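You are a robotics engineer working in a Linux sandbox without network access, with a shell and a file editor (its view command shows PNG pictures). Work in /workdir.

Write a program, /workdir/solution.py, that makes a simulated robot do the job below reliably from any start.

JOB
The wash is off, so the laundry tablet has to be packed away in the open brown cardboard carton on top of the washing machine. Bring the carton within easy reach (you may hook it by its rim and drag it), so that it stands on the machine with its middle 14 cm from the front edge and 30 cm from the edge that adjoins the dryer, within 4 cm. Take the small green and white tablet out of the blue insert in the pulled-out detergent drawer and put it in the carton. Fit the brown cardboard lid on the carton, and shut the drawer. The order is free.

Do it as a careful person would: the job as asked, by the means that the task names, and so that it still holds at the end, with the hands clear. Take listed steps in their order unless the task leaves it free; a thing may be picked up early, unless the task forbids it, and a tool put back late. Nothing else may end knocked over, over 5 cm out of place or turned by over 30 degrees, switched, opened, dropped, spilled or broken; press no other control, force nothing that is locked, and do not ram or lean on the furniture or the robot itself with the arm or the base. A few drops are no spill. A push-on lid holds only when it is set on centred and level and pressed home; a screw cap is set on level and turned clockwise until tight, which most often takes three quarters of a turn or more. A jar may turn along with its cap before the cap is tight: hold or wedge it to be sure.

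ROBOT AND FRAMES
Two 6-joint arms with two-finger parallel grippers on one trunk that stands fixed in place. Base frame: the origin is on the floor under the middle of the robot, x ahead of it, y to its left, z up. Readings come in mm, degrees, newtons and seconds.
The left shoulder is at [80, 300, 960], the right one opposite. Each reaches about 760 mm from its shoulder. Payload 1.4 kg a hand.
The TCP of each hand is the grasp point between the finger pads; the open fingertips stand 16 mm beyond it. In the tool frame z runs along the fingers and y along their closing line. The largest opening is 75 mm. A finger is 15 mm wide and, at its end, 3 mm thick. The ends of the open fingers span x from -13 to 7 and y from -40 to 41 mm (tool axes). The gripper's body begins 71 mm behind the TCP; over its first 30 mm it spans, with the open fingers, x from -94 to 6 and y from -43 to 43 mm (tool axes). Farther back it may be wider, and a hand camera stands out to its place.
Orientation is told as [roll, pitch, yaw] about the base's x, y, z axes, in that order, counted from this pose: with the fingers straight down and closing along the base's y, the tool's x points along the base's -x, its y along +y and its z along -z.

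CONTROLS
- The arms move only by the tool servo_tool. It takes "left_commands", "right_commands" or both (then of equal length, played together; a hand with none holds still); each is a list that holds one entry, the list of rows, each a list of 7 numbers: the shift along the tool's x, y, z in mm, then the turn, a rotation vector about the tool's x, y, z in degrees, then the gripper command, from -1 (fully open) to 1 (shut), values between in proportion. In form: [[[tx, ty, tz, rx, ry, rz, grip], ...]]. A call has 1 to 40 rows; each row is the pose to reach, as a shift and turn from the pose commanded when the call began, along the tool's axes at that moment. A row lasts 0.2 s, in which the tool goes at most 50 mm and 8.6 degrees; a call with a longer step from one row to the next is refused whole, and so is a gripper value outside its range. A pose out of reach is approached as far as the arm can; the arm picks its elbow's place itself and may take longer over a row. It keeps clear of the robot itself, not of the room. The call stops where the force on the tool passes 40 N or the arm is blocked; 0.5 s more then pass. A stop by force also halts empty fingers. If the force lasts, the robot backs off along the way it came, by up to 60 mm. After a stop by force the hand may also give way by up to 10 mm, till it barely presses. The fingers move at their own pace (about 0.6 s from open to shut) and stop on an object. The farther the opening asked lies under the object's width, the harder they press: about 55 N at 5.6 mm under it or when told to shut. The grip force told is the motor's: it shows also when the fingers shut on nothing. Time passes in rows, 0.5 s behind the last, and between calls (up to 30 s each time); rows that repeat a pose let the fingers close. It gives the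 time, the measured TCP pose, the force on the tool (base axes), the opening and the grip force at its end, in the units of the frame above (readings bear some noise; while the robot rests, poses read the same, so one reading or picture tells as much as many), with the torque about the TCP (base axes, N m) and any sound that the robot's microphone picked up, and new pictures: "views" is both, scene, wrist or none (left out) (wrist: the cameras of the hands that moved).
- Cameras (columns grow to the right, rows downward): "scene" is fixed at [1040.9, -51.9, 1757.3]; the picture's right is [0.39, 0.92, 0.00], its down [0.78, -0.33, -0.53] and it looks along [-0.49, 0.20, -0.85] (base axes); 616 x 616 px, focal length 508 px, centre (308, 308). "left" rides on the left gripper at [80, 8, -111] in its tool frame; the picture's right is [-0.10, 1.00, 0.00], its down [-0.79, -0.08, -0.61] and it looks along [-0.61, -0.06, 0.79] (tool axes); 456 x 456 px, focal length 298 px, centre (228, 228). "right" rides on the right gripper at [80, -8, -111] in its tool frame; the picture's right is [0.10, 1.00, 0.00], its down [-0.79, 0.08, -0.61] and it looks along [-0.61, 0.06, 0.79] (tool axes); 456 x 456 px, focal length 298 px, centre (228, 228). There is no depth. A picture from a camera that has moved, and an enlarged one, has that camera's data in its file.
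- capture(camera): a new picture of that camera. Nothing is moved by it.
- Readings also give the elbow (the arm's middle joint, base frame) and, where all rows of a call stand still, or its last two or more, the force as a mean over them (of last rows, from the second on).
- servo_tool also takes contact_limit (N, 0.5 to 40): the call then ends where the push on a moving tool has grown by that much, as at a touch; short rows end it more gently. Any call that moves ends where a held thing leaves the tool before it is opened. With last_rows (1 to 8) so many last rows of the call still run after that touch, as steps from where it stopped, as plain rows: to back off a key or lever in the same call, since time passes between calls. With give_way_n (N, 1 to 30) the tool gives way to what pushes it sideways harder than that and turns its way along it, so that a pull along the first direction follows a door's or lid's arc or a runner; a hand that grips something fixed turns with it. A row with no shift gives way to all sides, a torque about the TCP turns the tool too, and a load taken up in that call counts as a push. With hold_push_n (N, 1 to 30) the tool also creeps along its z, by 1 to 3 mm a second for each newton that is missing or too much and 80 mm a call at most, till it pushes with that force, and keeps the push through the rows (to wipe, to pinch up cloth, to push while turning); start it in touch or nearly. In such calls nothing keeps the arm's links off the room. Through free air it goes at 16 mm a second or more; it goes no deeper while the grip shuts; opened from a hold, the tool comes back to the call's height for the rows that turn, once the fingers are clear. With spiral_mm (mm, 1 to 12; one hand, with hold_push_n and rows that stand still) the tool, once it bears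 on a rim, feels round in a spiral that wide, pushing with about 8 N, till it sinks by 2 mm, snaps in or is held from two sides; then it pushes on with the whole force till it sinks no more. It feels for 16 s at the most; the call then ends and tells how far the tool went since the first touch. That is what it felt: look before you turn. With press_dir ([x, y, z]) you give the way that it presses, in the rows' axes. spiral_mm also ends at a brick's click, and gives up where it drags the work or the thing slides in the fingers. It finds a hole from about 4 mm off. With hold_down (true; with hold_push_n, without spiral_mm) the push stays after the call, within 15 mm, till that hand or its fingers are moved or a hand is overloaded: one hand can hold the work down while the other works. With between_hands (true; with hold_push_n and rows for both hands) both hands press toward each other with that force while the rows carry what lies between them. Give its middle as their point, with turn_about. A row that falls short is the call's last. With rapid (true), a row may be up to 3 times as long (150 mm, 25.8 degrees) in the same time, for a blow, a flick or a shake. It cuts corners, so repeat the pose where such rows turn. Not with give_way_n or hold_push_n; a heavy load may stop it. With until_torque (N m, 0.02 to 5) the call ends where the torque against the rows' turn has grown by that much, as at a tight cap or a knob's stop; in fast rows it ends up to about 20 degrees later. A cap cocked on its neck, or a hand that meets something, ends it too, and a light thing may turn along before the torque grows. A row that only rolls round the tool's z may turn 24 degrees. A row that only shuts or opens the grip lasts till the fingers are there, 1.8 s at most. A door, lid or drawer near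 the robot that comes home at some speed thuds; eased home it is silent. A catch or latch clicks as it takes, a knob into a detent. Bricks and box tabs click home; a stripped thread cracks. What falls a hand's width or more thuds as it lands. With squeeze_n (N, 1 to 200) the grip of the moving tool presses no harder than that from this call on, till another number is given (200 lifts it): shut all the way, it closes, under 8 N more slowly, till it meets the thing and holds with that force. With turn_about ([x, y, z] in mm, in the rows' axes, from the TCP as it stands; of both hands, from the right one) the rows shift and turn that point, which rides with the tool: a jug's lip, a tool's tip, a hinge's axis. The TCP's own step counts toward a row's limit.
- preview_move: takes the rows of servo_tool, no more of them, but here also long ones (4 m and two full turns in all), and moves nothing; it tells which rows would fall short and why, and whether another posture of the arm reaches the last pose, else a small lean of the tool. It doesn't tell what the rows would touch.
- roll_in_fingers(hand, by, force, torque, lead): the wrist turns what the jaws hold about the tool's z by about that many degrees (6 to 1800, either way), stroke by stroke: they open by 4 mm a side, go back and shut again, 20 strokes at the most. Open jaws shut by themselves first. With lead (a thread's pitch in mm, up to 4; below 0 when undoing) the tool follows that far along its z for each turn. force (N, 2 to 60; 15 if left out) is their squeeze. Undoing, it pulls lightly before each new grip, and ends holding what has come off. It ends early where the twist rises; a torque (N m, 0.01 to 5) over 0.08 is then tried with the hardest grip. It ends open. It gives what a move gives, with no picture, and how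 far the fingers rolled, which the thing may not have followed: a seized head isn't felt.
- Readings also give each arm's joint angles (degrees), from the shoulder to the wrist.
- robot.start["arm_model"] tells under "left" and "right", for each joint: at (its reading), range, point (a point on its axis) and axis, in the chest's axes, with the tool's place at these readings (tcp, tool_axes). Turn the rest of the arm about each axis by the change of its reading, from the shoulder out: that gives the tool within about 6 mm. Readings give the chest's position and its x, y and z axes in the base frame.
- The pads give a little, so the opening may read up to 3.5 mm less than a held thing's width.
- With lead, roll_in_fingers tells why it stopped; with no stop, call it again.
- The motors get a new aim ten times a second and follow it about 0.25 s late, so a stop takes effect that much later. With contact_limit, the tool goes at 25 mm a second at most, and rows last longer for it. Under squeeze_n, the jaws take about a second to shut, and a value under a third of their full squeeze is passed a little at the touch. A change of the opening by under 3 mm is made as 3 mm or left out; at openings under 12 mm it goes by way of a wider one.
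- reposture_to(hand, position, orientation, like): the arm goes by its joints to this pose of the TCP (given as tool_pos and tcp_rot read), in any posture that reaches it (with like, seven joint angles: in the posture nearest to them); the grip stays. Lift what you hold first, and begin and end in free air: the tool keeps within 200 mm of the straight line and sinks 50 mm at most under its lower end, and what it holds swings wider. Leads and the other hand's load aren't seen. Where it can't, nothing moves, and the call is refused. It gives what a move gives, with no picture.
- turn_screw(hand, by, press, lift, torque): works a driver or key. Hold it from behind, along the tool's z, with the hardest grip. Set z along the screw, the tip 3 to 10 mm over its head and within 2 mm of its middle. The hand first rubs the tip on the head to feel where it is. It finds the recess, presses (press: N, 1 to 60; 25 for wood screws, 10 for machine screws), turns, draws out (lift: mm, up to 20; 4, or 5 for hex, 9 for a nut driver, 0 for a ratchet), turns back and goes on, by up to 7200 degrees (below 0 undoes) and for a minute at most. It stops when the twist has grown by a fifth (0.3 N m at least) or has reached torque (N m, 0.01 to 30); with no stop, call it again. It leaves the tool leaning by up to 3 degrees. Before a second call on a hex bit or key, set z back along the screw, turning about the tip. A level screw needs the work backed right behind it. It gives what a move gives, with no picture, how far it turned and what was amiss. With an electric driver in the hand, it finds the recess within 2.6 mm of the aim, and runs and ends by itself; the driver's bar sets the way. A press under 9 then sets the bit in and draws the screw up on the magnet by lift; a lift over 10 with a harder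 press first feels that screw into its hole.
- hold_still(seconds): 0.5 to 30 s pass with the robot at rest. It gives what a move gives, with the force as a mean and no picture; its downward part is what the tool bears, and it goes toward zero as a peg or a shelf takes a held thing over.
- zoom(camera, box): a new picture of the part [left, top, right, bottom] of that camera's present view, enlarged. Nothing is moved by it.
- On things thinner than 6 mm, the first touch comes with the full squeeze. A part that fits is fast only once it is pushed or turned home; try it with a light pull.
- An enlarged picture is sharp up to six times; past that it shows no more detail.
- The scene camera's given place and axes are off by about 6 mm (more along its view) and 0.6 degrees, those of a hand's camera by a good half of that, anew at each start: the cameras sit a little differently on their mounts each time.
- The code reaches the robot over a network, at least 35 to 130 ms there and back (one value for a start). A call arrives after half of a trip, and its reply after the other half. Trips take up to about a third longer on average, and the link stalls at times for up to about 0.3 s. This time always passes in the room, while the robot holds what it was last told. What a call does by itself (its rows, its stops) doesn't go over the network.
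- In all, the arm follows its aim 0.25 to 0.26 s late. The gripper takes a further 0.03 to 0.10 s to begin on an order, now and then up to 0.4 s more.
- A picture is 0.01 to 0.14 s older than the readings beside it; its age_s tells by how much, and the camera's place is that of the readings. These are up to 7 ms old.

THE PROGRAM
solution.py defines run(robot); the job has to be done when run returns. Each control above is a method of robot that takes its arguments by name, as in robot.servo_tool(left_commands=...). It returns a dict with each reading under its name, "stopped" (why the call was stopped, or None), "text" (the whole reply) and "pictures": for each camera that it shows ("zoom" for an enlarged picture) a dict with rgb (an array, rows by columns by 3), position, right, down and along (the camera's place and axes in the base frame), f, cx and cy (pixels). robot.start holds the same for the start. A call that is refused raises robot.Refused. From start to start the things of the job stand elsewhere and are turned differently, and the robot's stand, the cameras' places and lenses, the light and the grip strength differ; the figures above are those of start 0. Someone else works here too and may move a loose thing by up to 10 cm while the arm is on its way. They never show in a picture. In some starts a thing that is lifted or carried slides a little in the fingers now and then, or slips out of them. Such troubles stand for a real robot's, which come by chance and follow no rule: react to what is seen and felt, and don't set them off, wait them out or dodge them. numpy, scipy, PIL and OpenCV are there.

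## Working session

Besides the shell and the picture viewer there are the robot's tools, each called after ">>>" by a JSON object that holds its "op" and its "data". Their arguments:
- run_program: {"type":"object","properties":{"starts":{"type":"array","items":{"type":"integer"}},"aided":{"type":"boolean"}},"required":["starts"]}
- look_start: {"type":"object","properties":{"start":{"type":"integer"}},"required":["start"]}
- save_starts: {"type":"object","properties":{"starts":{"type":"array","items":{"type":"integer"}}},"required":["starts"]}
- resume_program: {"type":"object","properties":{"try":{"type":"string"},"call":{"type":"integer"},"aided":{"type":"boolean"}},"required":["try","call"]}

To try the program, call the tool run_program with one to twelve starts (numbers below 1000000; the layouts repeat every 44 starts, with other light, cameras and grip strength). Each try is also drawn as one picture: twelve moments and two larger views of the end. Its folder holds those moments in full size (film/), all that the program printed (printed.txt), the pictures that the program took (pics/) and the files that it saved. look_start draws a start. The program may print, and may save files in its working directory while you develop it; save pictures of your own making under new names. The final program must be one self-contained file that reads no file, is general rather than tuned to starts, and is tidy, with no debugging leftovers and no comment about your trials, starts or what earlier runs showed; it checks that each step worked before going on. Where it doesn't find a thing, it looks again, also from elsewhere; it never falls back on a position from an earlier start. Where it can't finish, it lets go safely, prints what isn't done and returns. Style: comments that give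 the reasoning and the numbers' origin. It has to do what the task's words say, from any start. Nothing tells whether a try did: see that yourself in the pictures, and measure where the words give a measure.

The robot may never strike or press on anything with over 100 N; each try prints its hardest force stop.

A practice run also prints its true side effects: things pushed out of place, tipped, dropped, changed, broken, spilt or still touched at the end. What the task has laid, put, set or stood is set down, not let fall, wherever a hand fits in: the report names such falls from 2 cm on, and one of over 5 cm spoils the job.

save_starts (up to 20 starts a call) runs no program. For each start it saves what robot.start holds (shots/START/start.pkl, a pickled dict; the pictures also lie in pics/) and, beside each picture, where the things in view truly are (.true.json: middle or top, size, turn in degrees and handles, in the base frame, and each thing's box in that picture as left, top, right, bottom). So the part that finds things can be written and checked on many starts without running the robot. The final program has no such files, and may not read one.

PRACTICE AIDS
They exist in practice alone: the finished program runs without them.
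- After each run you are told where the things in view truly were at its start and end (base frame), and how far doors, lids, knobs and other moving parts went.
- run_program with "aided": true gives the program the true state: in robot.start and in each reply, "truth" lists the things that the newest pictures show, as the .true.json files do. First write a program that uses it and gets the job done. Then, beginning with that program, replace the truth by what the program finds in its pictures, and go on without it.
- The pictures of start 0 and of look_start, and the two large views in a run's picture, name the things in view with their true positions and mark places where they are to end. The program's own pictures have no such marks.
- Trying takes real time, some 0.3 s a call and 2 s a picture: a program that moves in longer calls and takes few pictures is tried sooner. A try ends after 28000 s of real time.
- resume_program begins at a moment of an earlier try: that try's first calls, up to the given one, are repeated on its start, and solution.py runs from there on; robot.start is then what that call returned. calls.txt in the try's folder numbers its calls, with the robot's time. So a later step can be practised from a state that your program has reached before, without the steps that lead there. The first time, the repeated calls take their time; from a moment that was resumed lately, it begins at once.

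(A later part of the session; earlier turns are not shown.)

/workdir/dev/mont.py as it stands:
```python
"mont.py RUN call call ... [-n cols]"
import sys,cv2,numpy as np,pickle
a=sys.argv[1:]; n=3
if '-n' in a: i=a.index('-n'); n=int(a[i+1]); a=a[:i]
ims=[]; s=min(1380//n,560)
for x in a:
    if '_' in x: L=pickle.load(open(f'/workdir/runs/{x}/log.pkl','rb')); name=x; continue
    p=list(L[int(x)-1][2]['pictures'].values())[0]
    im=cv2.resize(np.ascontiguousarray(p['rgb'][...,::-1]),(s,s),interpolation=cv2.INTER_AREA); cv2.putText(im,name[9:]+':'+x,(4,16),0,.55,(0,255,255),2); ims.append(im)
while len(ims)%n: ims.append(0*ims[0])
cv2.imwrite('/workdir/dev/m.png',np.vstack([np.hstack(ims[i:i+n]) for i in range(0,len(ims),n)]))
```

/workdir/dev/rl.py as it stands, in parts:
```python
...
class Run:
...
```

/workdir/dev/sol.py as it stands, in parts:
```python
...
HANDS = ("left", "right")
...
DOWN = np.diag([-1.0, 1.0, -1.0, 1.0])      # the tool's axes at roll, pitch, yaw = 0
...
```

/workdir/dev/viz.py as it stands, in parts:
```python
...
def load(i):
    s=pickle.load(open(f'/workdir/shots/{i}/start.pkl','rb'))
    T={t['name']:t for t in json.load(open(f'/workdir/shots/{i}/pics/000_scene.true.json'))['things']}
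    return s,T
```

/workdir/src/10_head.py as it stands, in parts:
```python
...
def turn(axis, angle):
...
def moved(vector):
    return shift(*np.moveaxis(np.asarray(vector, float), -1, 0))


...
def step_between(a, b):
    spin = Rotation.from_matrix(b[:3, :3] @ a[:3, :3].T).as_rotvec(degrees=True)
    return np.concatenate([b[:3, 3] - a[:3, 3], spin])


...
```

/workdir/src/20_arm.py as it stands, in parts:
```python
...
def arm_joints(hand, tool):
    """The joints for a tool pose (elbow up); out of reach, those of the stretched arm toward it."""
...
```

```bash
cd /workdir/dev; python3 mont.py 038_start213 122 124 -n 2; sed -n 128,146p ../runs/038_start213/trace.txt | cut -c1-200
```

```text
113 put_lid_on.take.reach.settle.glide.play r x1 t166.3 [329.1, 157.5, 878.9] [-78.0, -0.2, 177.2] F[-0.9, -1.1, 2.4] gap 61.5 0.1  
114 put_lid_on.take.reach.glide.play r x6 t168.1 [331.1, 201.9, 877.6] [-79.0, 0.5, 177.4] F[-1.7, -3.8, 2.3] gap 61.5 0.1  
115 put_lid_on.take.reach.settle.glide.play r x1 t168.8 [331.2, 201.6, 871.4] [-78.0, 0.1, 177.0] F[-1.4, -3.0, 3.4] gap 61.5 0.0  
116 put_lid_on.take.grip.play r x1 t171.6 [331.3, 202.7, 873.1] [-78.3, 0.3, 177.1] F[-1.6, -2.3, 1.6] gap 27.2 17.7   lid ([389.0, 236.0, 865.0], 147.0, 1)
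117 put_lid_on.take.glide.play r x9 t174.0 [329.6, 200.0, 940.1] [-76.8, -0.9, 177.3] F[0.7, 1.0, -3.9] gap 24.2 20.6   lid ([385.0, 236.0, 921.0], 149.0, 12)
118 put_lid_on.take.settle.glide.play r x2 t174.9 [330.8, 201.5, 952.9] [-77.3, -0.5, 177.3] F[1.1, 0.2, -4.2] gap 24.2 19.9   lid ([386.0, 238.0, 935.0], 149.0, 12)
119 put_lid_on.measure_held.close_view 
120 put_lid_on.hold_lid_over_carton.travel.play r x36 t183.1 [526.4, 170.6, 1023.0] [-90.1, 11.4, 118.6] F[1.5, 0.8, 0.9] gap 24.2 20.6   lid ([598.0, 143.0, 1028.0], 90.0, 11)
121 put_lid_on.hold_lid_over_carton.reach.glide.play r x3 t184.3 [526.9, 172.3, 999.0] [-89.1, 11.9, 118.9] F[0.3, 0.8, 2.4] gap 24.2 20.3   lid ([599.0, 144.0, 1004.0], 90.0, 11)
122 put_lid_on.hold_lid_over_carton.reach.settle.glide.play r x1 t185.1 [526.5, 173.6, 1000.4] [-89.7, 11.6, 119.5] F[0.0, 0.5, 1.4] gap 24.2 20.3   lid ([598.0, 147.0, 1005.0], 91.0, 11)
123 put_lid_on.hold_lid_over_carton.measure_held.close_view 
# held change [ 7.2 -1.9  2.6 -0.1  0.5  1.1]
124 put_lid_on.hold_lid_over_carton.measure.close_view 
125 put_lid_on.reach.glide.play r x3 t186.5 [521.4, 174.4, 980.8] [-89.6, 11.6, 118.4] F[-3.2, -4.1, 3.5] gap 24.2 20.5   lid ([594.0, 146.0, 986.0], 90.0, 11)
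126 put_lid_on.lower.glide.play r x6 t187.3 [521.5, 174.4, 981.0] [-89.6, 11.6, 118.4] F[-0.5, -1.7, 2.5] gap 24.2 21.2  ['right hand out of reach, approached as far as the arm can: row 1 (row 1: the 
127 put_lid_on.lower.glide.play r x6 t188.1 [521.5, 174.4, 981.0] [-89.6, 11.6, 118.4] F[-0.1, -1.7, 1.5] gap 24.2 20.3  ['right hand out of reach, approached as far as the arm can: row 1 (row 1: the 
# Setback: the hand fell short
128 stand_back.end_errand.glide.play r x16 t189.0 [521.5, 174.4, 981.0] [-89.6, 11.6, 118.4] F[-0.2, -1.5, 0.5] gap 24.2 20.9  ['right hand out of reach, approached as far as the arm can: row 2 (row 2
# Setback: the hand fell shortTraceback (most recent call last):
  File "/workdir/dev/mont.py", line 8, in <module>
    p=list(L[int(x)-1][2]['pictures'].values())[0]
      ~~~~~~~~~~~~~~~~~~~~~~~~~~~~~~~~~~~~~~~~~^^^
IndexError: list index out of range
```

```bash
cd /workdir/runs; for s in 205 207; do echo == $s; cut -c1-200 038_start$s/notes.txt | grep -v '^drawer\|^tablet' | sed -n '/put_lid_on/,$p' | head -48; done; cat ../dev/t33.py ../dev/t32.py ../dev/mont.py
```

```text
== 205
[129] C(178,213,-37) L(-9,125,-76) carton[-2.7, 2.6, 0.0, -0.0] lid[0.2, 2.5, 0.5, -0.2] -> put_lid_on left c78 dip12 1s
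fix lid 0.95 [-1. -7.  2.]
held change [ 2.4 -9.7 -4.2 -9.3  1.7  0.8]
[158] C(171,218,-36) L(155,194,-40) carton[-0.4, 2.5, 0.0, -0.0] lid[-1.1, 2.8, -1.1, -0.2] -> nudge_lid left c3 dip22 0s
fix lid 0.84 [0. 7. 3.]
[170] C(181,230,-29) L(169,205,-33) carton[-1.2, 3.4, 0.0, 0.0] lid[-0.3, 3.0, -0.1, 0.1] -> nudge_lid left c4 dip4 0s
fix lid 0.62 [-7.  1. 11.]
[185] C(183,239,-26) L(173,212,-30) carton[-1.3, 3.3, 0.0, -0.3] lid[-0.4, 3.5, 0.2, -0.0] -> nudge_lid left c4 dip12 0s
fix lid 0.66 [-2. 10.  5.]
[201] C(195,253,-18) L(190,224,-22) carton[-1.6, 2.4, 0.0, -0.2] lid[0.9, 3.9, 2.5, 0.2] -> nudge_lid left c5 dip12 0s
fix lid 0.86 [-3. 10.  3.]
[214] C(201,267,-12) L(199,238,-15) carton[-1.3, 2.5, 0.0, 0.2] lid[0.4, 3.5, 1.6, -0.2] -> nudge_lid left c5 dip22 0s
fix lid 0.8 [-7.  4.  2.]
[228] C(204,277,-8) L(204,248,-11) carton[-2.1, 3.1, 0.0, 0.4] lid[0.5, 3.7, 2.1, 0.2] -> nudge_lid left c7 dip34 0s
fix lid 0.87 [-5.  5. -0.]
[242] C(207,292,-2) L(212,261,-5) carton[-1.3, 2.6, 0.0, 0.5] lid[4.3, 3.6, 7.1, 0.0] -> nudge_lid left c7 dip22 0s
fix lid 0.81 [-7.  3. -3.]
stroke 39 [  1. -15.  48.]
[256] C(208,303,2) L(210,301,2) carton[-1.8, 2.9, 0.0, 0.4] lid[-0.0, 3.0, 1.6, 0.3] -> press_lid left c3 dip65 0s
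fix lid 0.85 [-1. 10.  9.]
[269] C(208,303,2) L(210,301,2) carton[-1.9, 2.9, 0.0, 0.4] lid[0.1, 3.0, 1.7, 0.3] -> slide_lid left c6 dip52 to (179,238,2) 0s
fix lid 1.0 [-2. 15. 17.]
Setback: the finger has slipped on the lid
[284] C(196,245,10) L(195,243,10) carton[-1.2, 2.8, 0.0, 0.0] lid[-1.1, 2.6, 0.0, 0.1] -> None  0s
Done.
== 207
[109] C(165,241,11) L(-68,217,19) carton[-0.0, -0.6, 0.0, 0.1] lid[-1.8, -1.1, 0.5, -0.5] -> put_lid_on right c18 dip12 2s
fix lid 1.0 [-3.  6.  8.]
held change [2.1 0.3 5.8 1.  0.7 0.3]
[139] C(175,248,9) L(177,222,13) carton[1.6, -0.9, 0.0, 0.3] lid[0.0, -1.5, -1.5, 0.1] -> nudge_lid right c1 dip4 0s
fix lid 1.0 [-5. -2.  8.]
[153] C(177,260,7) L(178,234,10) carton[1.5, -0.7, 0.0, -0.4] lid[1.1, -1.3, -1.2, 0.3] -> nudge_lid right c2 dip4 0s
fix lid 1.0 [-3. -1.  9.]
[168] C(180,272,4) L(193,243,7) carton[1.2, -1.6, 0.0, 0.5] lid[15.6, -4.2, 7.8, -0.1] -> nudge_lid right c2 dip12 0s
Setback: the lid has been moved
[174] C(180,272,3) L(193,243,7) carton[1.1, -1.6, 0.0, 0.3] lid[15.5, -4.2, 7.8, -0.1] -> nudge_lid right c2 dip12 0s
Setback: the lid has been moved
[180] C(180,272,3) L(193,243,7) carton[1.0, -1.4, 0.0, 0.3] lid[15.7, -4.2, 7.9, -0.1] -> nudge_lid right c2 dip12 0s
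Setback: the lid has been moved
[186] C(180,272,3) L(193,243,7) carton[1.0, -1.5, 0.0, 0.4] lid[15.1, -4.1, 7.5, -0.1] -> nudge_lid right c2 dip12 0s
Setback: the lid has been moved
[192] C(180,272,4) L(193,243,7) carton[1.3, -1.7, 0.0, 0.5] lid[15.2, -4.1, 7.6, -0.1] -> nudge_lid right c2 dip12 0s
Setback: the lid has been moved
[198] C(179,272,3) L(192,243,7) carton[0.8, -1.5, 0.0, 0.4] lid[14.7, -4.6, 8.6, -0.3] -> nudge_lid right c2 dip12 0s
Setback: the lid has been moved
[204] C(180,272,4) L(193,243,7) carton[1.2, -1.6, 0.0, 0.4] lid[15.1, -4.1, 7.6, -0.1] -> nudge_lid right c2 dip12 0s
Setback: the lid has been moved
[210] C(180,272,4) L(193,243,7) carton[1.2, -1.7, 0.0, 0.4] lid[15.2, -4.1, 7.5, -0.1] -> nudge_lid right c2 dip12 0s
Setback: the lid has been moved
[216] C(180,272,4) L(193,243,7) carton[1.1, -1.6, 0.0, 0.4] lid[15.5, -4.2, 7.8, -0.1] -> nudge_lid right c2 dip12 0s
Setback: the lid has been moved
[222] C(180,272,4) L(193,243,7) carton[1.3, -1.7, 0.0, 0.5] lid[15.3, -4.1, 7.7, -0.1] -> nudge_lid right c2 dip12 0s
Setback: the lid has been moved
[228] C(180,272,3) L(193,243,7) carton[1.2, -1.4, 0.0, 0.3] lid[15.4, -4.1, 7.8, -0.1] -> nudge_lid right c1 dip4 0s
Setback: the lid has been moved
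[234] C(180,272,3) L(193,243,7) carton[1.1, -1.6, 0.0, 0.3] lid[15.2, -4.1, 7.6, -0.0] -> nudge_lid right c2 dip12 0s
Setback: the lid has been moved
[240] C(180,272,3) L(193,243,7) carton[1.2, -1.6, 0.0, 0.4] lid[15.5, -4.2, 7.8, -0.1] -> nudge_lid right c2 dip12 0s
Setback: the lid has been moved
[246] C(180,272,3) L(193,243,7) carton[1.0, -1.5, 0.0, 0.3] lid[15.5, -4.1, 7.8, -0.1] -> nudge_lid right c2 dip12 0s
Setback: the lid has been moved
Not done: the lid isn't home
"true bite on the lid from the scene zoom; saves cases for tests of the hand fit"
from rl import *
import os
def tool(r,h):
    a,b,c=r[h+'_tcp_rot']; return moved(r[h+'_tool_pos'])@turn('z',c)@turn('y',b)@turn('x',a)@DOWN
cases=[]; ims=[]
for f in sorted(glob.glob('/workdir/runs/03[5-9]*/log.pkl')+glob.glob('/workdir/runs/04*/log.pkl')):
    name=f.split('/')[-2]; R=Run(name)
    if not R.calls('locate.wide') or not R.calls('put_lid_on'): continue
    looks=[k for k in R.calls('put_lid_on.approach.hand_view')]; helds=R.calls('put_lid_on.measure_held')
    st=[pickle.loads(v)[0] for v in pickle.load(open(R.d+'/states.pkl','rb')).values()][0]
    for n,k in enumerate(looks[:2]):
        m=[x for x in helds if k<x<k+16]
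        if not m: continue
        m=m[0]; line=[l for l in R.lines if l.startswith(f'{m-1} ')][0]; h='left' if ' l x' in line else 'right'
        sc=R.scene(m); sc.camera_error=st['camera_error']; T=R.truth(m); t=T['keepsake box lid']; t0=R.truth(k)
        view=sc.view(R.pic(m)); tl=tool(R.log[m-2][2],h)
        g=[x for x in R.calls('take.grip') if k<x<m][0]; on=tool(R.log[g-2][2],h)
        l0=standing(*t0['keepsake box lid']['centre'],t0['keepsake box lid']['yaw'])
        best=None
        for dip in (0,6,12,18):
            z=tl[:3,2]; ax=np.cross([0,0,1],z); ax/=norm(ax)
            guess=nudged(standing(*t['centre'],t['yaw']),np.append([0,0,0],dip*ax))
            p,s,_=fit_box(view,guess,LID,(3,3,3,3,3,2),[(standing(*T['keepsake box']['centre'],T['keepsake box']['yaw']),CARTON)])
            if best is None or s>best[1]: best=p,s
        lid=best[0]
        x,y=np.meshgrid(np.arange(-96,97.),np.arange(-66,67.)); P=np.stack([x,y,0*x+LID[2]/2+1.5],-1)
        b=sample(view.bright,view.pixels(placed(lid,P.reshape(-1,3)))).reshape(x.shape); dark=b<0.5*np.nanmedian(b)
        loc=inverse(lid)@tl; d=loc[:3,2]; tip=loc[:3,3]+16*d
        dark&=norm(P-tip)<60
        i=np.argmax(np.abs(d[:2])+0.01*(np.abs(tip[:2])-LID[:2]/2)); out=-np.sign(d[i])*np.eye(3)[i]
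        bite=(LID/2@np.abs(out)-P[dark]@out).max() if dark.any() else np.nan
        fw=P[dark]@d; true_tip=P[dark][fw>fw.max()-4].mean(0)+2*d if dark.any() else tip*np.nan
        # where the readings had the tip on the lid before the grip, against where it truly is
        lid0=l0@turn('z',180*(l0[:3,0]@lid[:3,0]<0)); read_tip=(inverse(lid0)@on@shift(z=16))[:3,3]
        ideal=lid0[:3,:3]@((read_tip-true_tip)*[1,1,0])
        fix=[l for l in R.lines[[j for j,l in enumerate(R.lines) if l.startswith(f'{k} ')][0]:] if l.startswith('# fix')][0]
        fx=np.array(re.findall(r'-?\d+\.',fix.split('[')[1]),float); fwd=on[:3,2]*[1,1,0]; fwd/=norm(fwd); lat=np.cross([0,0,1],fwd)
        print(name[1:].replace('_start',':'),k,f"s{best[1]:.2f} bite {bite:.0f} ideal {ideal[:2].round()} fix {fx} err fwd {(fx-ideal)@fwd:.0f} lat {(fx-ideal)@lat:.0f}")
        r=R.log[k-2][2] if R.log[k-2][0]=='servo_tool' else R.log[k-3][2]
        cases.append(dict(name=name,k=k,hand=h,pic=R.pic(k),tool=tool(r,h),gap=r[h+'_finger_gap'],mount=st.get('mounts',{}).get(h),lid=l0@shift(z=.5),carton=standing(*t0['keepsake box']['centre'],t0['keepsake box']['yaw']),on=on,ideal=ideal,machine=st['machine']))
pickle.dump(cases,open('bites.pkl','wb'))
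"lid against carton after levelling and after letting go, and the nudges that followed"
import glob,re,sys,numpy as np,ast
for d in sorted(glob.glob('/workdir/runs/'+sys.argv[1])):
    try: L=open(d+'/trace.txt').read().split('\n')
    except: continue
    T={}; out=[]; prev=''
    def rel():
        if 'carton' not in T or 'lid' not in T: return '?'
        (c,cy,ct),(l,ly,lt)=T['carton'],T['lid']; a=np.radians(cy); o=np.subtract(l,c)
        return f"({o[0]*np.cos(a)+o[1]*np.sin(a):4.0f},{-o[0]*np.sin(a)+o[1]*np.cos(a):4.0f}) z{l[2]:.0f} y{(ly-cy+90)%180-90:+.0f} t{lt:2}"
    for l in L:
        for k,v in re.findall(r'(carton|lid) (\(\[[^)]*\))',l): T[k]=ast.literal_eval(v)
        if 'put_lid_on.lower' in l: low=rel()
        if re.search(r'put_lid_on.glide',l): out.append((low+' > ' if 'lower' in prev else '')+rel())
        if l and l[0]!='#': prev=l
    n=sum('-> nudge_lid' in l for l in L)
    if out: print(d.split('/')[-1][1:].replace('_start',':'),' > '.join(out[-2:]),'n',n)
"mont.py RUN call call ... [-n cols]"
import sys,cv2,numpy as np,pickle
a=sys.argv[1:]; n=3
if '-n' in a: i=a.index('-n'); n=int(a[i+1]); a=a[:i]
ims=[]; s=min(1380//n,560)
for x in a:
    if '_' in x: L=pickle.load(open(f'/workdir/runs/{x}/log.pkl','rb')); name=x; continue
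    p=list(L[int(x)-1][2]['pictures'].values())[0]
    im=cv2.resize(np.ascontiguousarray(p['rgb'][...,::-1]),(s,s),interpolation=cv2.INTER_AREA); cv2.putText(im,name[9:]+':'+x,(4,16),0,.55,(0,255,255),2); ims.append(im)
while len(ims)%n: ims.append(0*ims[0])
cv2.imwrite('/workdir/dev/m.png',np.vstack([np.hstack(ims[i:i+n]) for i in range(0,len(ims),n)]))
```

```bash
cd /workdir/dev; python3 t32.py '03[4-8]*'; grep -n "close_view\|hand_view" ../runs/038_start207/trace.txt | awk '{print $1,$2}' | sed -n '/:13[0-9] /,/:17[0-9] /p' | head -20
```

```text
35:111 (  29, -14) z963 y+0 t14 > (  31,   1) z951 y+0 t 5 > (  31,   1) z945 y+0 t 8 n 1
35:115 (  17,  28) z963 y+0 t10 > (  -2,  31) z951 y+0 t 6 > (  -2,  32) z944 y+0 t12 n 1
35:121 ( -34,  15) z961 y-1 t13 > ( -32,  -2) z950 y+0 t 5 > ( -32,  -2) z945 y+0 t 8 n 1
35:91 ( -32,  15) z964 y+0 t15 > ( -29,  -0) z953 y+2 t 4 > ( -29,  -0) z946 y+1 t 8 n 1
36:134 (  16,  30) z963 y+0 t10 > (  -2,  32) z951 y+0 t 7 > (  -2,  32) z944 y+0 t12 n 1
36:137 (  32, -13) z963 y+1 t11 > (  25,   2) z952 y+0 t 4 > (  25,   2) z946 y+0 t 7 n 1
36:138 ( -13, -28) z965 y+0 t11 > (   1, -26) z949 y+0 t 8 > (   1, -26) z945 y+0 t12 n 1
36:153 (  16,  31) z961 y+0 t 9 > (  -2,  35) z951 y+0 t 6 > (  -2,  36) z943 y-1 t13 n 1
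36:154 ( -15,  29) z961 y+1 t10 > (   1,  31) z950 y+0 t 7 > (   1,  31) z944 y+0 t12 n 1
36:155 (  35,  17) z960 y-1 t13 > (  32,  -1) z949 y+0 t 6 > (  33,  -2) z945 y+0 t 8 n 1
36:161 (  12, -34) z961 y+0 t11 > (  -0, -31) z944 y-2 t13 > (  -1, -31) z944 y-1 t13 n 1
36:165 ( -30,  20) z962 y+0 t14 > ( -30,  -1) z952 y+0 t 5 > ( -30,  -1) z945 y+0 t 8 n 1
36:168 (  29, -14) z963 y+0 t13 > (  28,   1) z950 y+0 t 6 > (  29,   2) z945 y+0 t 8 n 1
38:200 (  30,  16) z962 y-1 t13 > (  33,  -1) z950 y+0 t 5 > (  33,  -1) z945 y+0 t 8 n 2
38:203 (  21,  29) z962 y+0 t 9 > (  -1,  30) z950 y+0 t 7 > (  -2,  31) z944 y+0 t12 n 1
38:205 (  14, -36) z962 y+1 t12 > (   3, -29) z952 y-5 t11 > (   3, -29) z952 y-4 t11 n 7
38:206 (  16,  33) z962 y-1 t12 > (  -1,  31) z960 y+0 t 9 > (   9,  79) z959 y-7 t51 n 0
38:207 ( -17, -32) z971 y+0 t13 > (  -2, -25) z955 y+4 t 6 > (  -1, -25) z955 y+4 t 7 n 16
38:208 ( -30,  16) z962 y+0 t13 > ( -30,  -2) z950 y+0 t 5 > ( -30,  -2) z945 y+0 t 8 n 1
38:209 ( -31,  18) z964 y+1 t14 > ( -28,  -1) z953 y+0 t 4 > ( -29,  -2) z945 y+0 t 8 n 1
38:210 (  15,  35) z960 y-1 t11 > (  -2,  36) z950 y+0 t 7 > (  -2,  36) z943 y+0 t13 n 1
38:211 (  12,  27) z964 y+0 t10 > (  -1,  27) z951 y+0 t 7 > (  -1,  28) z944 y+0 t12 n 1
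38:212 (  23,  -8) z965 y-2 t13 > (  23,   2) z950 y+0 t 5 > (  23,   2) z946 y+0 t 7 n 1
38:213 ( -14,  30) z961 y+0 t 9 > (   1,  27) z954 y+0 t 7 > (   2,  26) z945 y+0 t12 n 2
38:214 (  14, -30) z962 y+0 t10 > (   1, -29) z961 y-1 t 7 > (  -1, -28) z948 y-1 t 9 n 3
153:139 survey.<genexpr>.find_covered.measure_covered.close_view
157:142 nudge_lid.visit.approach.stands_still.measure.close_view
159:144 nudge_lid.visit.approach.hand_view
165:149 nudge_lid.measure_covered.close_view
169:153 survey.<genexpr>.find_covered.measure_covered.close_view
173:156 nudge_lid.visit.approach.stands_still.measure.close_view
175:158 nudge_lid.visit.approach.hand_view
182:164 nudge_lid.measure_covered.close_view
186:168 survey.<genexpr>.find_covered.measure_covered.close_view
190:171 nudge_lid.visit.approach.stands_still.measure.close_view
```

```bash
cd /workdir/dev; sed -n 132,152p ../runs/038_start207/trace.txt | cut -c1-250; python3 mont.py 038_start207 139 144 168 038_start205 158 -n 2; grep -n "put_lid_on" ../runs/038_start205/trace.txt | tail -16 | cut -c1-250
```

```text
119 put_lid_on.take.reach.settle.glide.play r x1 t159.9 [328.4, 80.6, 882.2] [-78.0, 0.2, -176.6] F[-0.4, -1.0, 1.4] gap 61.9 0.1  
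120 put_lid_on.take.reach.glide.play r x6 t161.6 [324.9, 122.5, 874.9] [-78.2, 0.3, -176.3] F[-1.2, -1.9, 2.8] gap 61.9 0.0  
121 put_lid_on.take.grip.play r x1 t164.0 [326.5, 124.8, 880.0] [-79.4, 1.4, -176.1] F[-0.8, -1.6, 2.6] gap 27.0 16.7   lid ([392.0, 212.0, 866.0], -162.0, 3)
122 put_lid_on.take.glide.play r x9 t166.3 [324.4, 121.8, 943.5] [-76.8, -1.5, -176.3] F[0.6, 0.5, -3.5] gap 24.4 19.7   lid ([388.0, 208.0, 910.0], -163.0, 14)
123 put_lid_on.take.settle.glide.play r x2 t167.3 [326.2, 123.1, 954.9] [-77.3, -0.7, -177.0] F[1.5, 0.2, -2.1] gap 24.4 19.8   lid ([392.0, 208.0, 923.0], -163.0, 13)
124 put_lid_on.measure_held.close_view 
125 put_lid_on.hold_lid_over_carton.travel.play r x16 t171.3 [540.2, 116.3, 1008.6] [-96.9, 6.5, 176.4] F[-5.0, -2.7, 0.9] gap 24.4 19.4   lid ([614.0, 202.0, 1018.0], -169.0, 9)
126 put_lid_on.hold_lid_over_carton.reach.glide.play r x2 t172.3 [542.5, 115.9, 997.2] [-97.9, 7.9, 176.7] F[-6.7, -2.5, 3.4] gap 24.4 19.8   lid ([615.0, 202.0, 1009.0], -169.0, 11)
127 put_lid_on.hold_lid_over_carton.measure_held.close_view 
# held change [2.1 0.3 5.8 1.  0.7 0.3]
128 put_lid_on.hold_lid_over_carton.measure.close_view 
129 put_lid_on.reach.glide.play r x4 t173.9 [541.1, 115.8, 977.6] [-97.4, 8.5, 176.5] F[0.0, 0.2, 1.7] gap 23.9 18.1   lid ([612.0, 201.0, 985.0], -168.0, 9)
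130 put_lid_on.reach.settle.glide.play r x1 t174.8 [540.1, 115.6, 973.3] [-97.1, 9.2, 176.0] F[4.5, 2.6, -1.5] gap 23.9 18.4   lid ([612.0, 199.0, 980.0], -168.0, 9)
131 put_lid_on.lower.glide.play r x5 t176.3 [538.9, 114.8, 958.8] [-97.5, 9.7, 175.9] F[-7.5, -4.9, 4.4] gap 23.9 17.7   lid ([611.0, 198.0, 969.0], -169.0, 10)
132 put_lid_on.lower.glide.play r x2 t177.3 [538.7, 114.3, 957.1] [-98.4, 11.0, 175.7] F[-1.6, -0.4, 2.0] gap 23.9 18.2   lid ([611.0, 198.0, 970.0], -169.0, 12)
133 put_lid_on.lower.glide.play r x2 t178.3 [538.9, 114.9, 955.1] [-99.1, 12.0, 175.6] F[-4.0, -2.5, 4.7] gap 23.9 17.8   lid ([610.0, 198.0, 971.0], -169.0, 13)
134 put_lid_on.glide.play r x12 t181.2 [567.3, 128.4, 951.8] [-95.4, 2.8, 177.9] F[-5.0, -2.7, 4.1] gap 24.4 19.5   carton ([630.0, 240.0, 898.0], 9.0, 0) tablet ([666.0, 209.0, 862.0], 1.0, 0) lid ([632.0, 215.0, 955.0], -167.0, 6)
135 put_lid_on.grip.play r x1 t182.2 [571.3, 126.9, 932.1] [-93.4, -0.6, 177.2] F[-3.3, -0.5, 1.9] gap 74.9 0.1   lid ([633.0, 215.0, 955.0], -167.0, 7)
136 put_lid_on.glide.play r x7 t184.1 [585.2, 77.2, 912.5] [-92.5, -1.7, 176.2] F[3.8, 1.5, -2.2] gap 74.9 0.1  
137 stand_back.travel.play r x24 t189.5 [305.4, -297.1, 1014.3] [0.1, -15.1, 0.7] F[5.5, -0.9, 2.7] gap 74.9 0.0  
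138 survey.wide_view 
155:140 put_lid_on.take.reach.settle.glide.play l x1 t208.6 [411.8, 290.8, 867.5] [78.1, 0.0, -61.3] F[-2.0, 0.1, -0.7] gap 61.5 0.1  
156:141 put_lid_on.take.grip.play l x1 t211.2 [412.8, 290.2, 867.3] [78.2, -0.2, -61.3] F[-0.2, -0.9, 2.5] gap 26.5 20.2   lid ([372.0, 398.0, 864.0], 149.0, 2)
157:142 put_lid_on.take.glide.play l x9 t213.5 [412.1, 290.5, 945.4] [77.5, 0.3, -61.5] F[-0.4, -1.1, -4.6] gap 26.5 20.7   lid ([371.0, 399.0, 941.0], 148.0, 3)
158:143 put_lid_on.measure_held.close_view 
159:144 put_lid_on.hold_lid_over_carton.travel.play l x17 t218.3 [561.8, 508.6, 1004.1] [80.9, 7.0, -23.1] F[-6.2, -0.2, 0.4] gap 24.1 18.4   lid ([464.0, 556.0, 1009.0], -174.0, 11)
160:145 put_lid_on.hold_lid_over_carton.reach.glide.play l x2 t219.2 [561.8, 508.7, 992.6] [80.9, 8.1, -22.3] F[-1.5, 0.3, 0.5] gap 24.1 18.5   lid ([463.0, 555.0, 1000.0], -173.0, 11)
161:146 put_lid_on.hold_lid_over_carton.reach.settle.glide.play l x1 t220.0 [561.5, 508.2, 990.4] [80.9, 8.2, -22.3] F[1.1, -1.1, 0.6] gap 24.1 17.9   lid ([462.0, 555.0, 998.0], -173.0, 11)
162:147 put_lid_on.hold_lid_over_carton.measure_held.close_view 
164:148 put_lid_on.hold_lid_over_carton.measure.close_view 
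165:149 put_lid_on.reach.glide.play l x5 t221.8 [557.5, 516.1, 968.7] [90.3, 9.9, -21.2] F[0.9, -1.4, 0.7] gap 24.1 18.5   lid ([463.0, 559.0, 979.0], -172.0, 9)
166:150 put_lid_on.lower.glide.play l x5 t223.4 [556.5, 517.0, 952.2] [91.0, 9.9, -21.1] F[-1.4, -0.9, 3.6] gap 24.1 18.8   lid ([462.0, 560.0, 963.0], -172.0, 10)
167:151 put_lid_on.lower.glide.play l x2 t224.4 [557.8, 517.9, 948.1] [91.3, 10.0, -21.3] F[-3.5, -0.9, 4.8] gap 24.1 18.6   lid ([463.0, 558.0, 962.0], -171.0, 11)
168:152 put_lid_on.lower.glide.play l x1 t225.1 [558.4, 518.1, 945.1] [91.3, 10.1, -21.4] F[-5.7, -1.0, 5.8] gap 24.1 19.4   lid ([463.0, 558.0, 962.0], -171.0, 12)
169:153 put_lid_on.glide.play l x12 t228.1 [532.2, 512.7, 943.3] [94.5, 4.0, -23.1] F[4.0, 0.1, 2.1] gap 24.8 21.7   carton ([433.0, 591.0, 898.0], 9.0, 0) tablet ([409.0, 602.0, 862.0], -8.0, 0) lid ([440.0, 563.0, 952.0], -176.0, 11)
170:154 put_lid_on.grip.play l x1 t229.2 [525.5, 513.7, 931.8] [93.8, 3.7, -21.7] F[0.7, 0.1, 1.0] gap 74.5 0.1   lid ([440.0, 563.0, 952.0], -175.0, 11)
171:155 put_lid_on.glide.play l x7 t231.2 [526.7, 466.4, 922.8] [93.3, 3.9, -21.3] F[-2.2, 1.2, 3.7] gap 74.5 0.1  
```

View /workdir/dev/m.png

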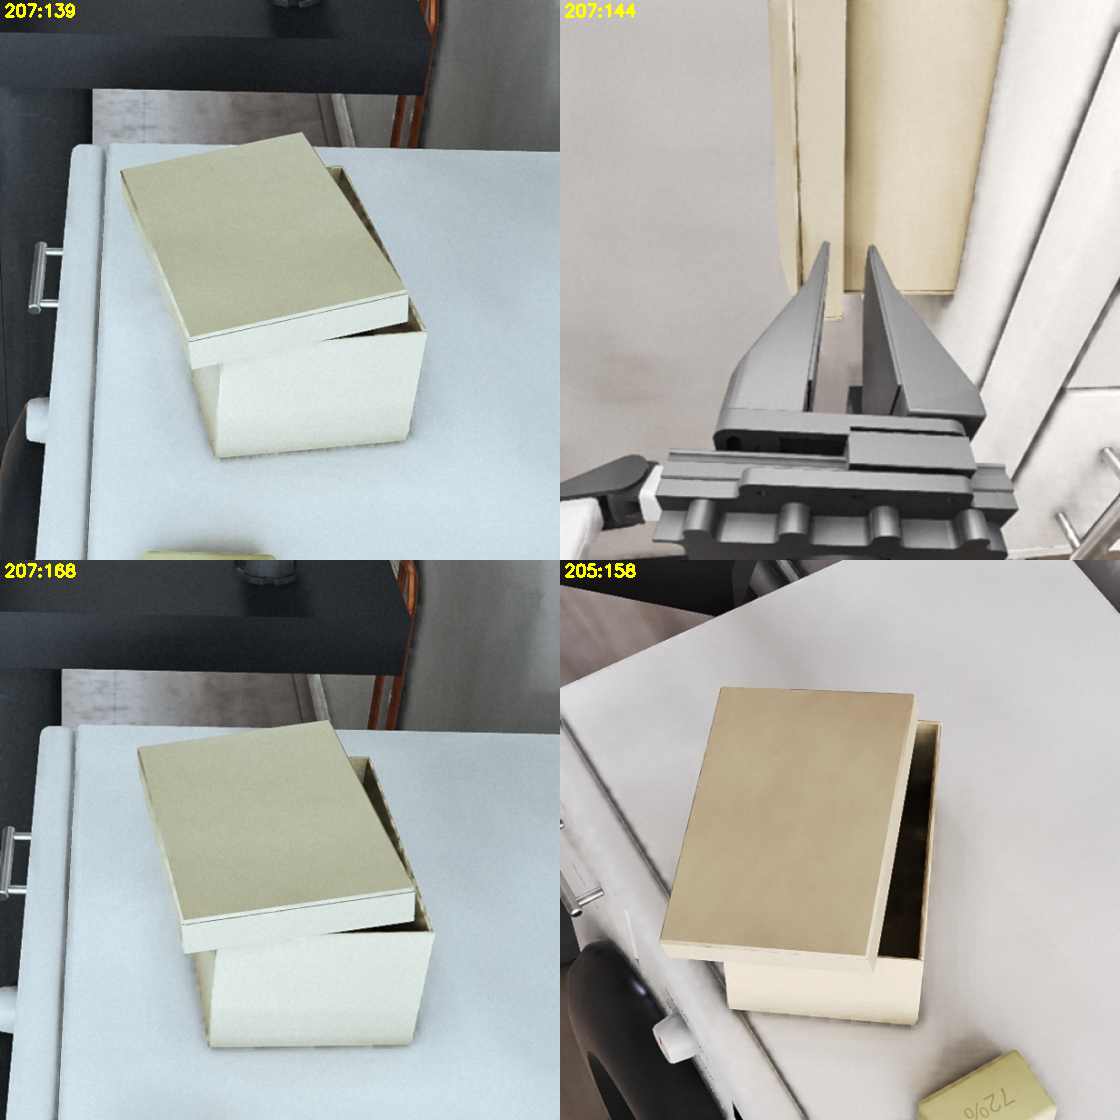

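```bash
cd /workdir/dev; OMP_NUM_THREADS=1 python3 t33.py; python3 mont.py 038_start207 124 127 128 038_start205 143 147 038_start206 $(grep "put_lid_on.measure_held" ../runs/038_start206/trace.txt | tail -1 | cut -d' ' -f1) -n 3
```

```text
35:115 138 s0.97 bite 16 ideal [4. 4.] fix [ 1.  4. -3.] err fwd -3 lat 2
35:121 161 s0.96 bite 22 ideal [-3.  4.] fix [-5.  5. 11.] err fwd 2 lat 1
35:91 143 s0.99 bite 20 ideal [-10.   3.] fix [-2.  2.  7.] err fwd 2 lat -8
36:134 137 s0.97 bite 19 ideal [11.  1.] fix [ 7.  1. -2.] err fwd -3 lat 2
36:137 171 s0.92 bite 26 ideal [-5. -6.] fix [ 3. -6. 10.] err fwd 6 lat 5
36:138 135 s1.00 bite 26 ideal [8. 1.] fix [ 4.  5. -1.] err fwd 4 lat 4
36:153 183 s0.97 bite 18 ideal [-2. -2.] fix [-1. -1.  1.] err fwd 1 lat -0
36:154 103 s0.98 bite 18 ideal [-13.   7.] fix [-10.   7.  10.] err fwd 3 lat -1
36:155 123 s0.98 bite 20 ideal [-7.  2.] fix [-4.  4. 20.] err fwd 2 lat -3
36:161 136 s0.95 bite nan ideal [nan nan] fix [ 3. -8. -1.] err fwd nan lat nan
36:165 135 s0.99 bite 19 ideal [-4.  1.] fix [-6.  1.  6.] err fwd -0 lat 2
36:168 136 s0.97 bite 129 ideal [-3.  1.] fix [-2.  4.  5.] err fwd 2 lat -1
38:200 129 s1.00 bite 17 ideal [-14.   9.] fix [-14.   7.  23.] err fwd -2 lat -0
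38:200 187 s0.99 bite 21 ideal [-14.   9.] fix [-18.  11.  22.] err fwd 1 lat 5
38:203 115 s1.00 bite 15 ideal [5. 5.] fix [ 3.  2. -5.] err fwd -3 lat -2
38:205 134 s0.97 bite 7 ideal [3. 4.] fix [-1. -7.  2.] err fwd -9 lat -8
38:206 153 s0.93 bite 36 ideal [-15.   1.] fix [ 1. 11.  5.] err fwd 16 lat -11
38:207 114 s0.99 bite 18 ideal [-3.  5.] fix [-3.  6.  8.] err fwd 1 lat -0
38:208 139 s0.99 bite 22 ideal [-4. -1.] fix [-4.  4.  5.] err fwd 5 lat 0
38:209 119 s1.00 bite 18 ideal [-6.  3.] fix [-7.  0.  6.] err fwd -3 lat 1
38:210 137 s0.98 bite 21 ideal [-12.   4.] fix [-7.  4. 18.] err fwd -2 lat -5
38:211 102 s0.98 bite 62 ideal [  4. -51.] fix [-4. -2.  6.] err fwd 49 lat 2
38:212 121 s0.99 bite 21 ideal [-1.  1.] fix [-4.  4.  5.] err fwd 3 lat 3
38:213 109 s0.98 bite 18 ideal [3. 8.] fix [5. 5. 5.] err fwd -3 lat -2
38:213 145 s0.99 bite 19 ideal [4. 9.] fix [6. 6. 5.] err fwd -3 lat -2
38:214 151 s0.99 bite 16 ideal [13. -0.] fix [  8.  -3. -16.] err fwd -3 lat 5
38:214 190 s0.99 bite 15 ideal [14. -0.] fix [  9.  -3. -15.] err fwd -3 lat 5
```

View /workdir/dev/m.png

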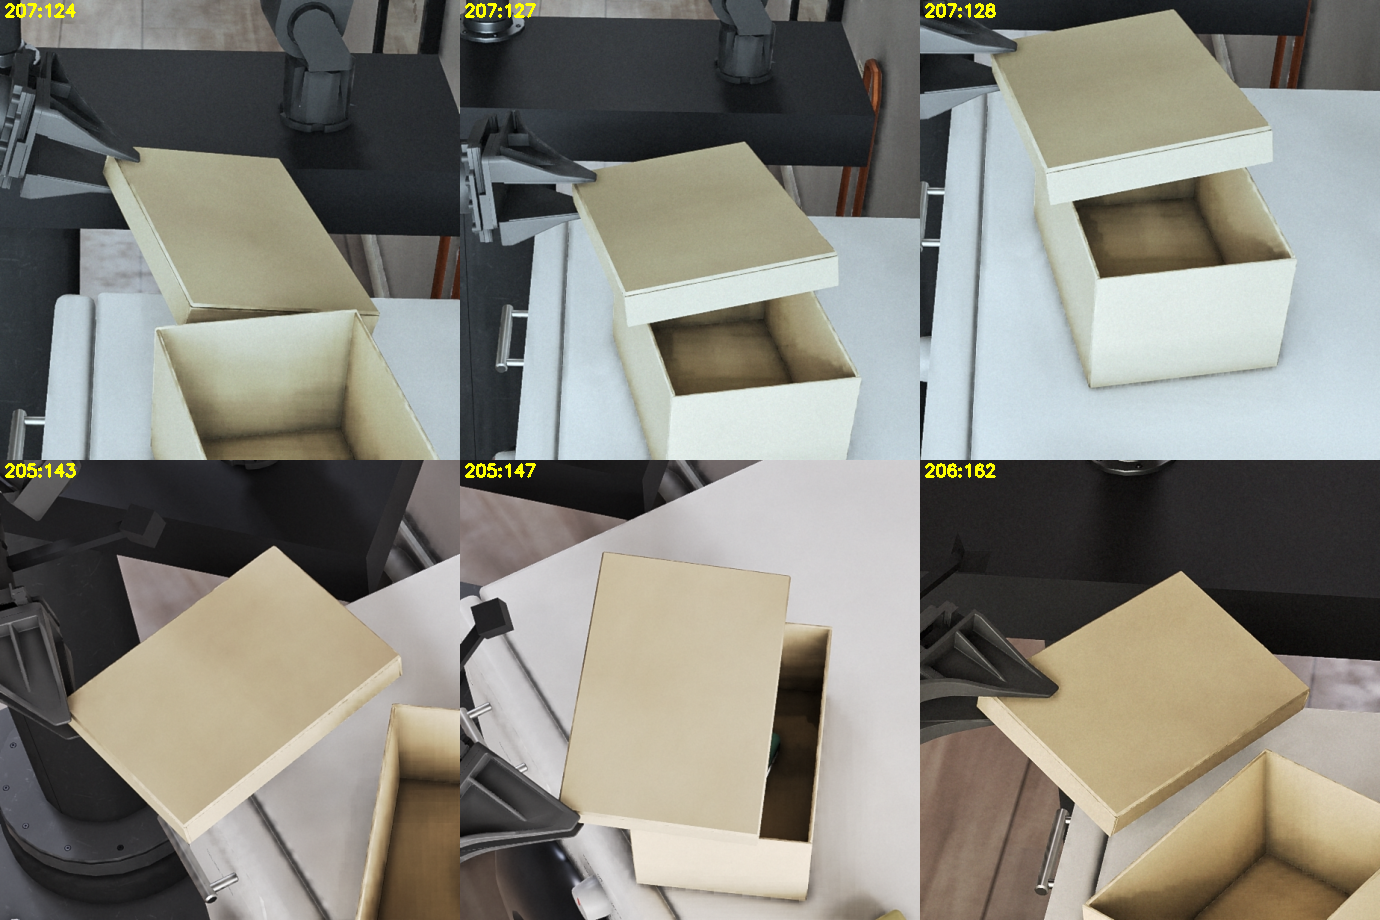

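```bash
cd /workdir/dev; cat > t38.py <<'E'
from rl import *
def pose(r,h):
    roll,pitch,yaw=r[h+'_tcp_rot']; return moved(r[h+'_tool_pos'])@turn('z',yaw)@turn('y',pitch)@turn('x',roll)@DOWN
R=Run(sys.argv[1]); a,b=int(sys.argv[2]),int(sys.argv[3])
st=[(k,pickle.loads(v)) for k,v in pickle.load(open(R.d+'/states.pkl','rb')).items()]
aim={}
for k,(n,arg,r) in enumerate(R.log,1):
    if n!='servo_tool': continue
    h='left' if 'left_commands' in arg else 'right'
    if h in aim:
        row=arg[h+'_commands'][0][-1]; T=moved(row[:3]); T[:3,:3]=Rotation.from_rotvec(row[3:6],degrees=True).as_matrix(); aim[h]=aim[h]@T
    for key,s in st:
        if abs(key[0]-r['time_s'])<40 and key[1:]==(*r['left_tool_pos'],*r['right_tool_pos']): aim={x:s[2][x][0] for x in HANDS}
    if a<=k<=b:
        print(k,h[0],'cmd',arm_joints(h,aim[h]).round(1) if h in aim else '','is',arm_joints(h,pose(r,h)).round(1),'lead',step_between(pose(r,h),aim[h]).round(1) if h in aim else '',r[h+'_wrist_force'],r[h+'_wrist_torque'],[l for l in r['text'].split('\n') if not l.startswith(('left_','right_','chest','time_s'))])
E
python3 t38.py 038_start207 125 136; echo; python3 t38.py 038_start203 127 136
```

```text
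125 r cmd [ 30.6  52.4  89.3 -65.7  56.1 -86.3] is [ 30.7  51.6  90.3 -64.2  55.8 -86.3] lead [ 1.9 -0.3  3.8  0.8 -1.4  0.1] [-5.0, -2.7, 0.9] [-0.08, 0.04, -0.06] ["right joints allow a turn about the tool's z of: [200.0, -30.0]"]
126 r cmd [ 30.4  55.3  88.1 -69.2  56.3 -86.2] is [ 30.5  54.9  88.8 -68.   56.5 -86. ] lead [ 1.5 -0.3  4.1  0.7 -1.4 -0.2] [-6.7, -2.5, 3.4] [-0.1, 0.07, -0.06] ["right joints allow a turn about the tool's z of: [200.0, -30.0]"]
129 r cmd [ 30.7  57.4  89.4 -70.4  55.8 -88.7] is [ 30.6  57.1  89.3 -69.7  56.3 -87.5] lead [ 0.  -0.2 -0.3  0.2 -1.4 -0.6] [0.0, 0.2, 1.7] [-0.09, 0.13, 0.0] ["right joints allow a turn about the tool's z of: [200.0, -30.0]"]
130 r cmd [ 30.8  57.3  90.1 -70.   55.5 -89.6] is [ 30.7  57.2  90.  -69.7  55.8 -88.8] lead [-0.2  0.1  0.3  0.1 -0.8 -0.3] [4.5, 2.6, -1.5] [0.02, 0.06, 0.03] ["right joints allow a turn about the tool's z of: [200.0, -20.0]"]
131 r cmd [ 30.8  60.8  89.3 -72.4  55.6 -89.3] is [ 30.7  59.7  89.7 -72.6  55.8 -88.8] lead [ 0.6  1.1 -9.2 -0.5  0.3 -0.1] [-7.5, -4.9, 4.4] [0.1, 0.18, 0.05] ["right joints allow a turn about the tool's z of: [200.0, -20.0]"]
132 r cmd [ 30.8  62.4  88.8 -73.5  55.6 -89.3] is [ 30.7  61.   89.1 -74.8  55.8 -88.8] lead [  0.8   1.6 -17.1  -1.3   1.7  -0.1] [-1.6, -0.4, 2.0] [-0.03, 0.1, -0.01] ["right joints allow a turn about the tool's z of: [200.0, -20.0]"]
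133 r cmd [ 30.8  63.7  88.3 -74.3  55.6 -89.3] is [ 30.7  62.2  88.2 -76.4  55.8 -88.8] lead [  0.6   1.  -22.9  -1.9   2.7  -0.1] [-4.0, -2.5, 4.7] [0.17, 0.16, 0.09] ["right joints allow a turn about the tool's z of: [200.0, -20.0]"]
134 r cmd [ 29.6  65.7  77.8 -58.4  56.5 -84.1] is [ 30.1  63.8  78.  -62.   57.7 -84.2] lead [  7.9  -4.6 -30.6  -2.4   4.6  -1.7] [-5.0, -2.7, 4.1] [0.36, 0.02, 0.08] ["right joints allow a turn about the tool's z of: [200.0, -30.0]"]
135 r cmd [ 29.6  65.7  77.8 -58.4  56.5 -84.1] is [ 29.9  64.7  77.9 -58.9  57.1 -84.1] lead [  3.9  -3.1 -10.9  -0.6   1.1  -0.9] [-3.3, -0.5, 1.9] [0.0, -0.05, 0.08] ["right joints allow a turn about the tool's z of: [200.0, -30.0]"]
136 r cmd [ 24.4  64.2  82.9 -62.9  61.7 -83.1] is [ 24.6  64.7  82.3 -62.3  61.5 -83.7] lead [-0.4 -2.2  3.8  0.3 -0.   0.1] [3.8, 1.5, -2.2] [-0.04, 0.03, -0.05] ["right joints allow a turn about the tool's z of: [200.0, -30.0]"]

127 l cmd [  7.5  42.3 111.3 -74.8  64.3  92.3] is [  7.7  41.9 111.3 -74.8  64.1  92. ] lead [ 0.6 -1.8 -3.3 -0.   0.6 -0. ] [-3.7, 0.3, 2.6] [-0.06, 0.0, 0.03] ["left joints allow a turn about the tool's z of: [20.0, -200.0]"]
128 l cmd [  6.9  42.3 111.6 -74.3  64.5  92.1] is [  7.2  41.9 111.5 -74.7  64.6  91.9] lead [ 1.5 -2.2 -4.1 -0.1  1.  -0.4] [2.5, 1.5, 0.4] [-0.02, 0.06, 0.03] ["left joints allow a turn about the tool's z of: [20.0, -200.0]"]
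129 l cmd [  6.8  46.4 111.5 -77.7  64.2  91.8] is [  7.2  45.8 111.6 -77.4  64.5  92.4] lead [ 2.7 -3.  -3.6 -0.1 -0.4 -0.7] [-3.7, 0.7, 1.4] [0.09, -0.02, 0.01] ["left joints allow a turn about the tool's z of: [20.0, -170.0]"]
130 l cmd [  4.9  56.9 100.5 -78.3  65.1  99.5] is [  5.6  55.8 100.6 -77.8  65.7 100.7] lead [ 4.  -6.  -9.1 -0.3 -0.4 -1.4] [-7.5, 1.5, 6.0] [0.26, 0.12, 0.13] ["left joints allow a turn about the tool's z of: [10.0, -170.0]"]
131 l cmd [  4.9  56.9 100.5 -78.3  65.1  99.5] is [  5.7  55.7 100.5 -77.8  65.9 101. ] lead [ 4.6 -6.5 -9.7 -0.4 -0.6 -1.7] [-2.5, -0.3, 1.8] [-0.02, 0.0, -0.01] ["left joints allow a turn about the tool's z of: [20.0, -180.0]"]
132 l cmd [ -1.   56.5 105.1 -85.6  70.8 102.9] is [ -0.8  55.9 104.8 -84.4  70.6 102.1] lead [-2.  -1.6 -3.8  0.2  0.4  0.1] [0.9, 0.3, 1.9] [-0.01, 0.06, -0.03] ["left joints allow a turn about the tool's z of: [10.0, -120.0]"]
133 l cmd [-60. -10. 105.  70.  -0.  -0.] is [-60.2  -9.7 105.1  69.7   0.3   0. ] lead [-0.6  0.7  1.8 -0.3  0.2  0.1] [0.9, 0.2, -1.2] [-0.05, -0.03, -0.03] ["left joints allow a turn about the tool's z of: [120.0, -120.0]"]
136 l cmd [-60. -10. 105.  70.  -0.  -0.] is [-60.2  -9.7 105.1  70.    0.2  -0.4] lead [ 0.6  0.3  1.5 -0.4 -0.1 -0.2] [0.7, 0.5, -1.1] [0.02, -0.08, 0.01] ["left joints allow a turn about the tool's z of: [120.0, -120.0]"]
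```

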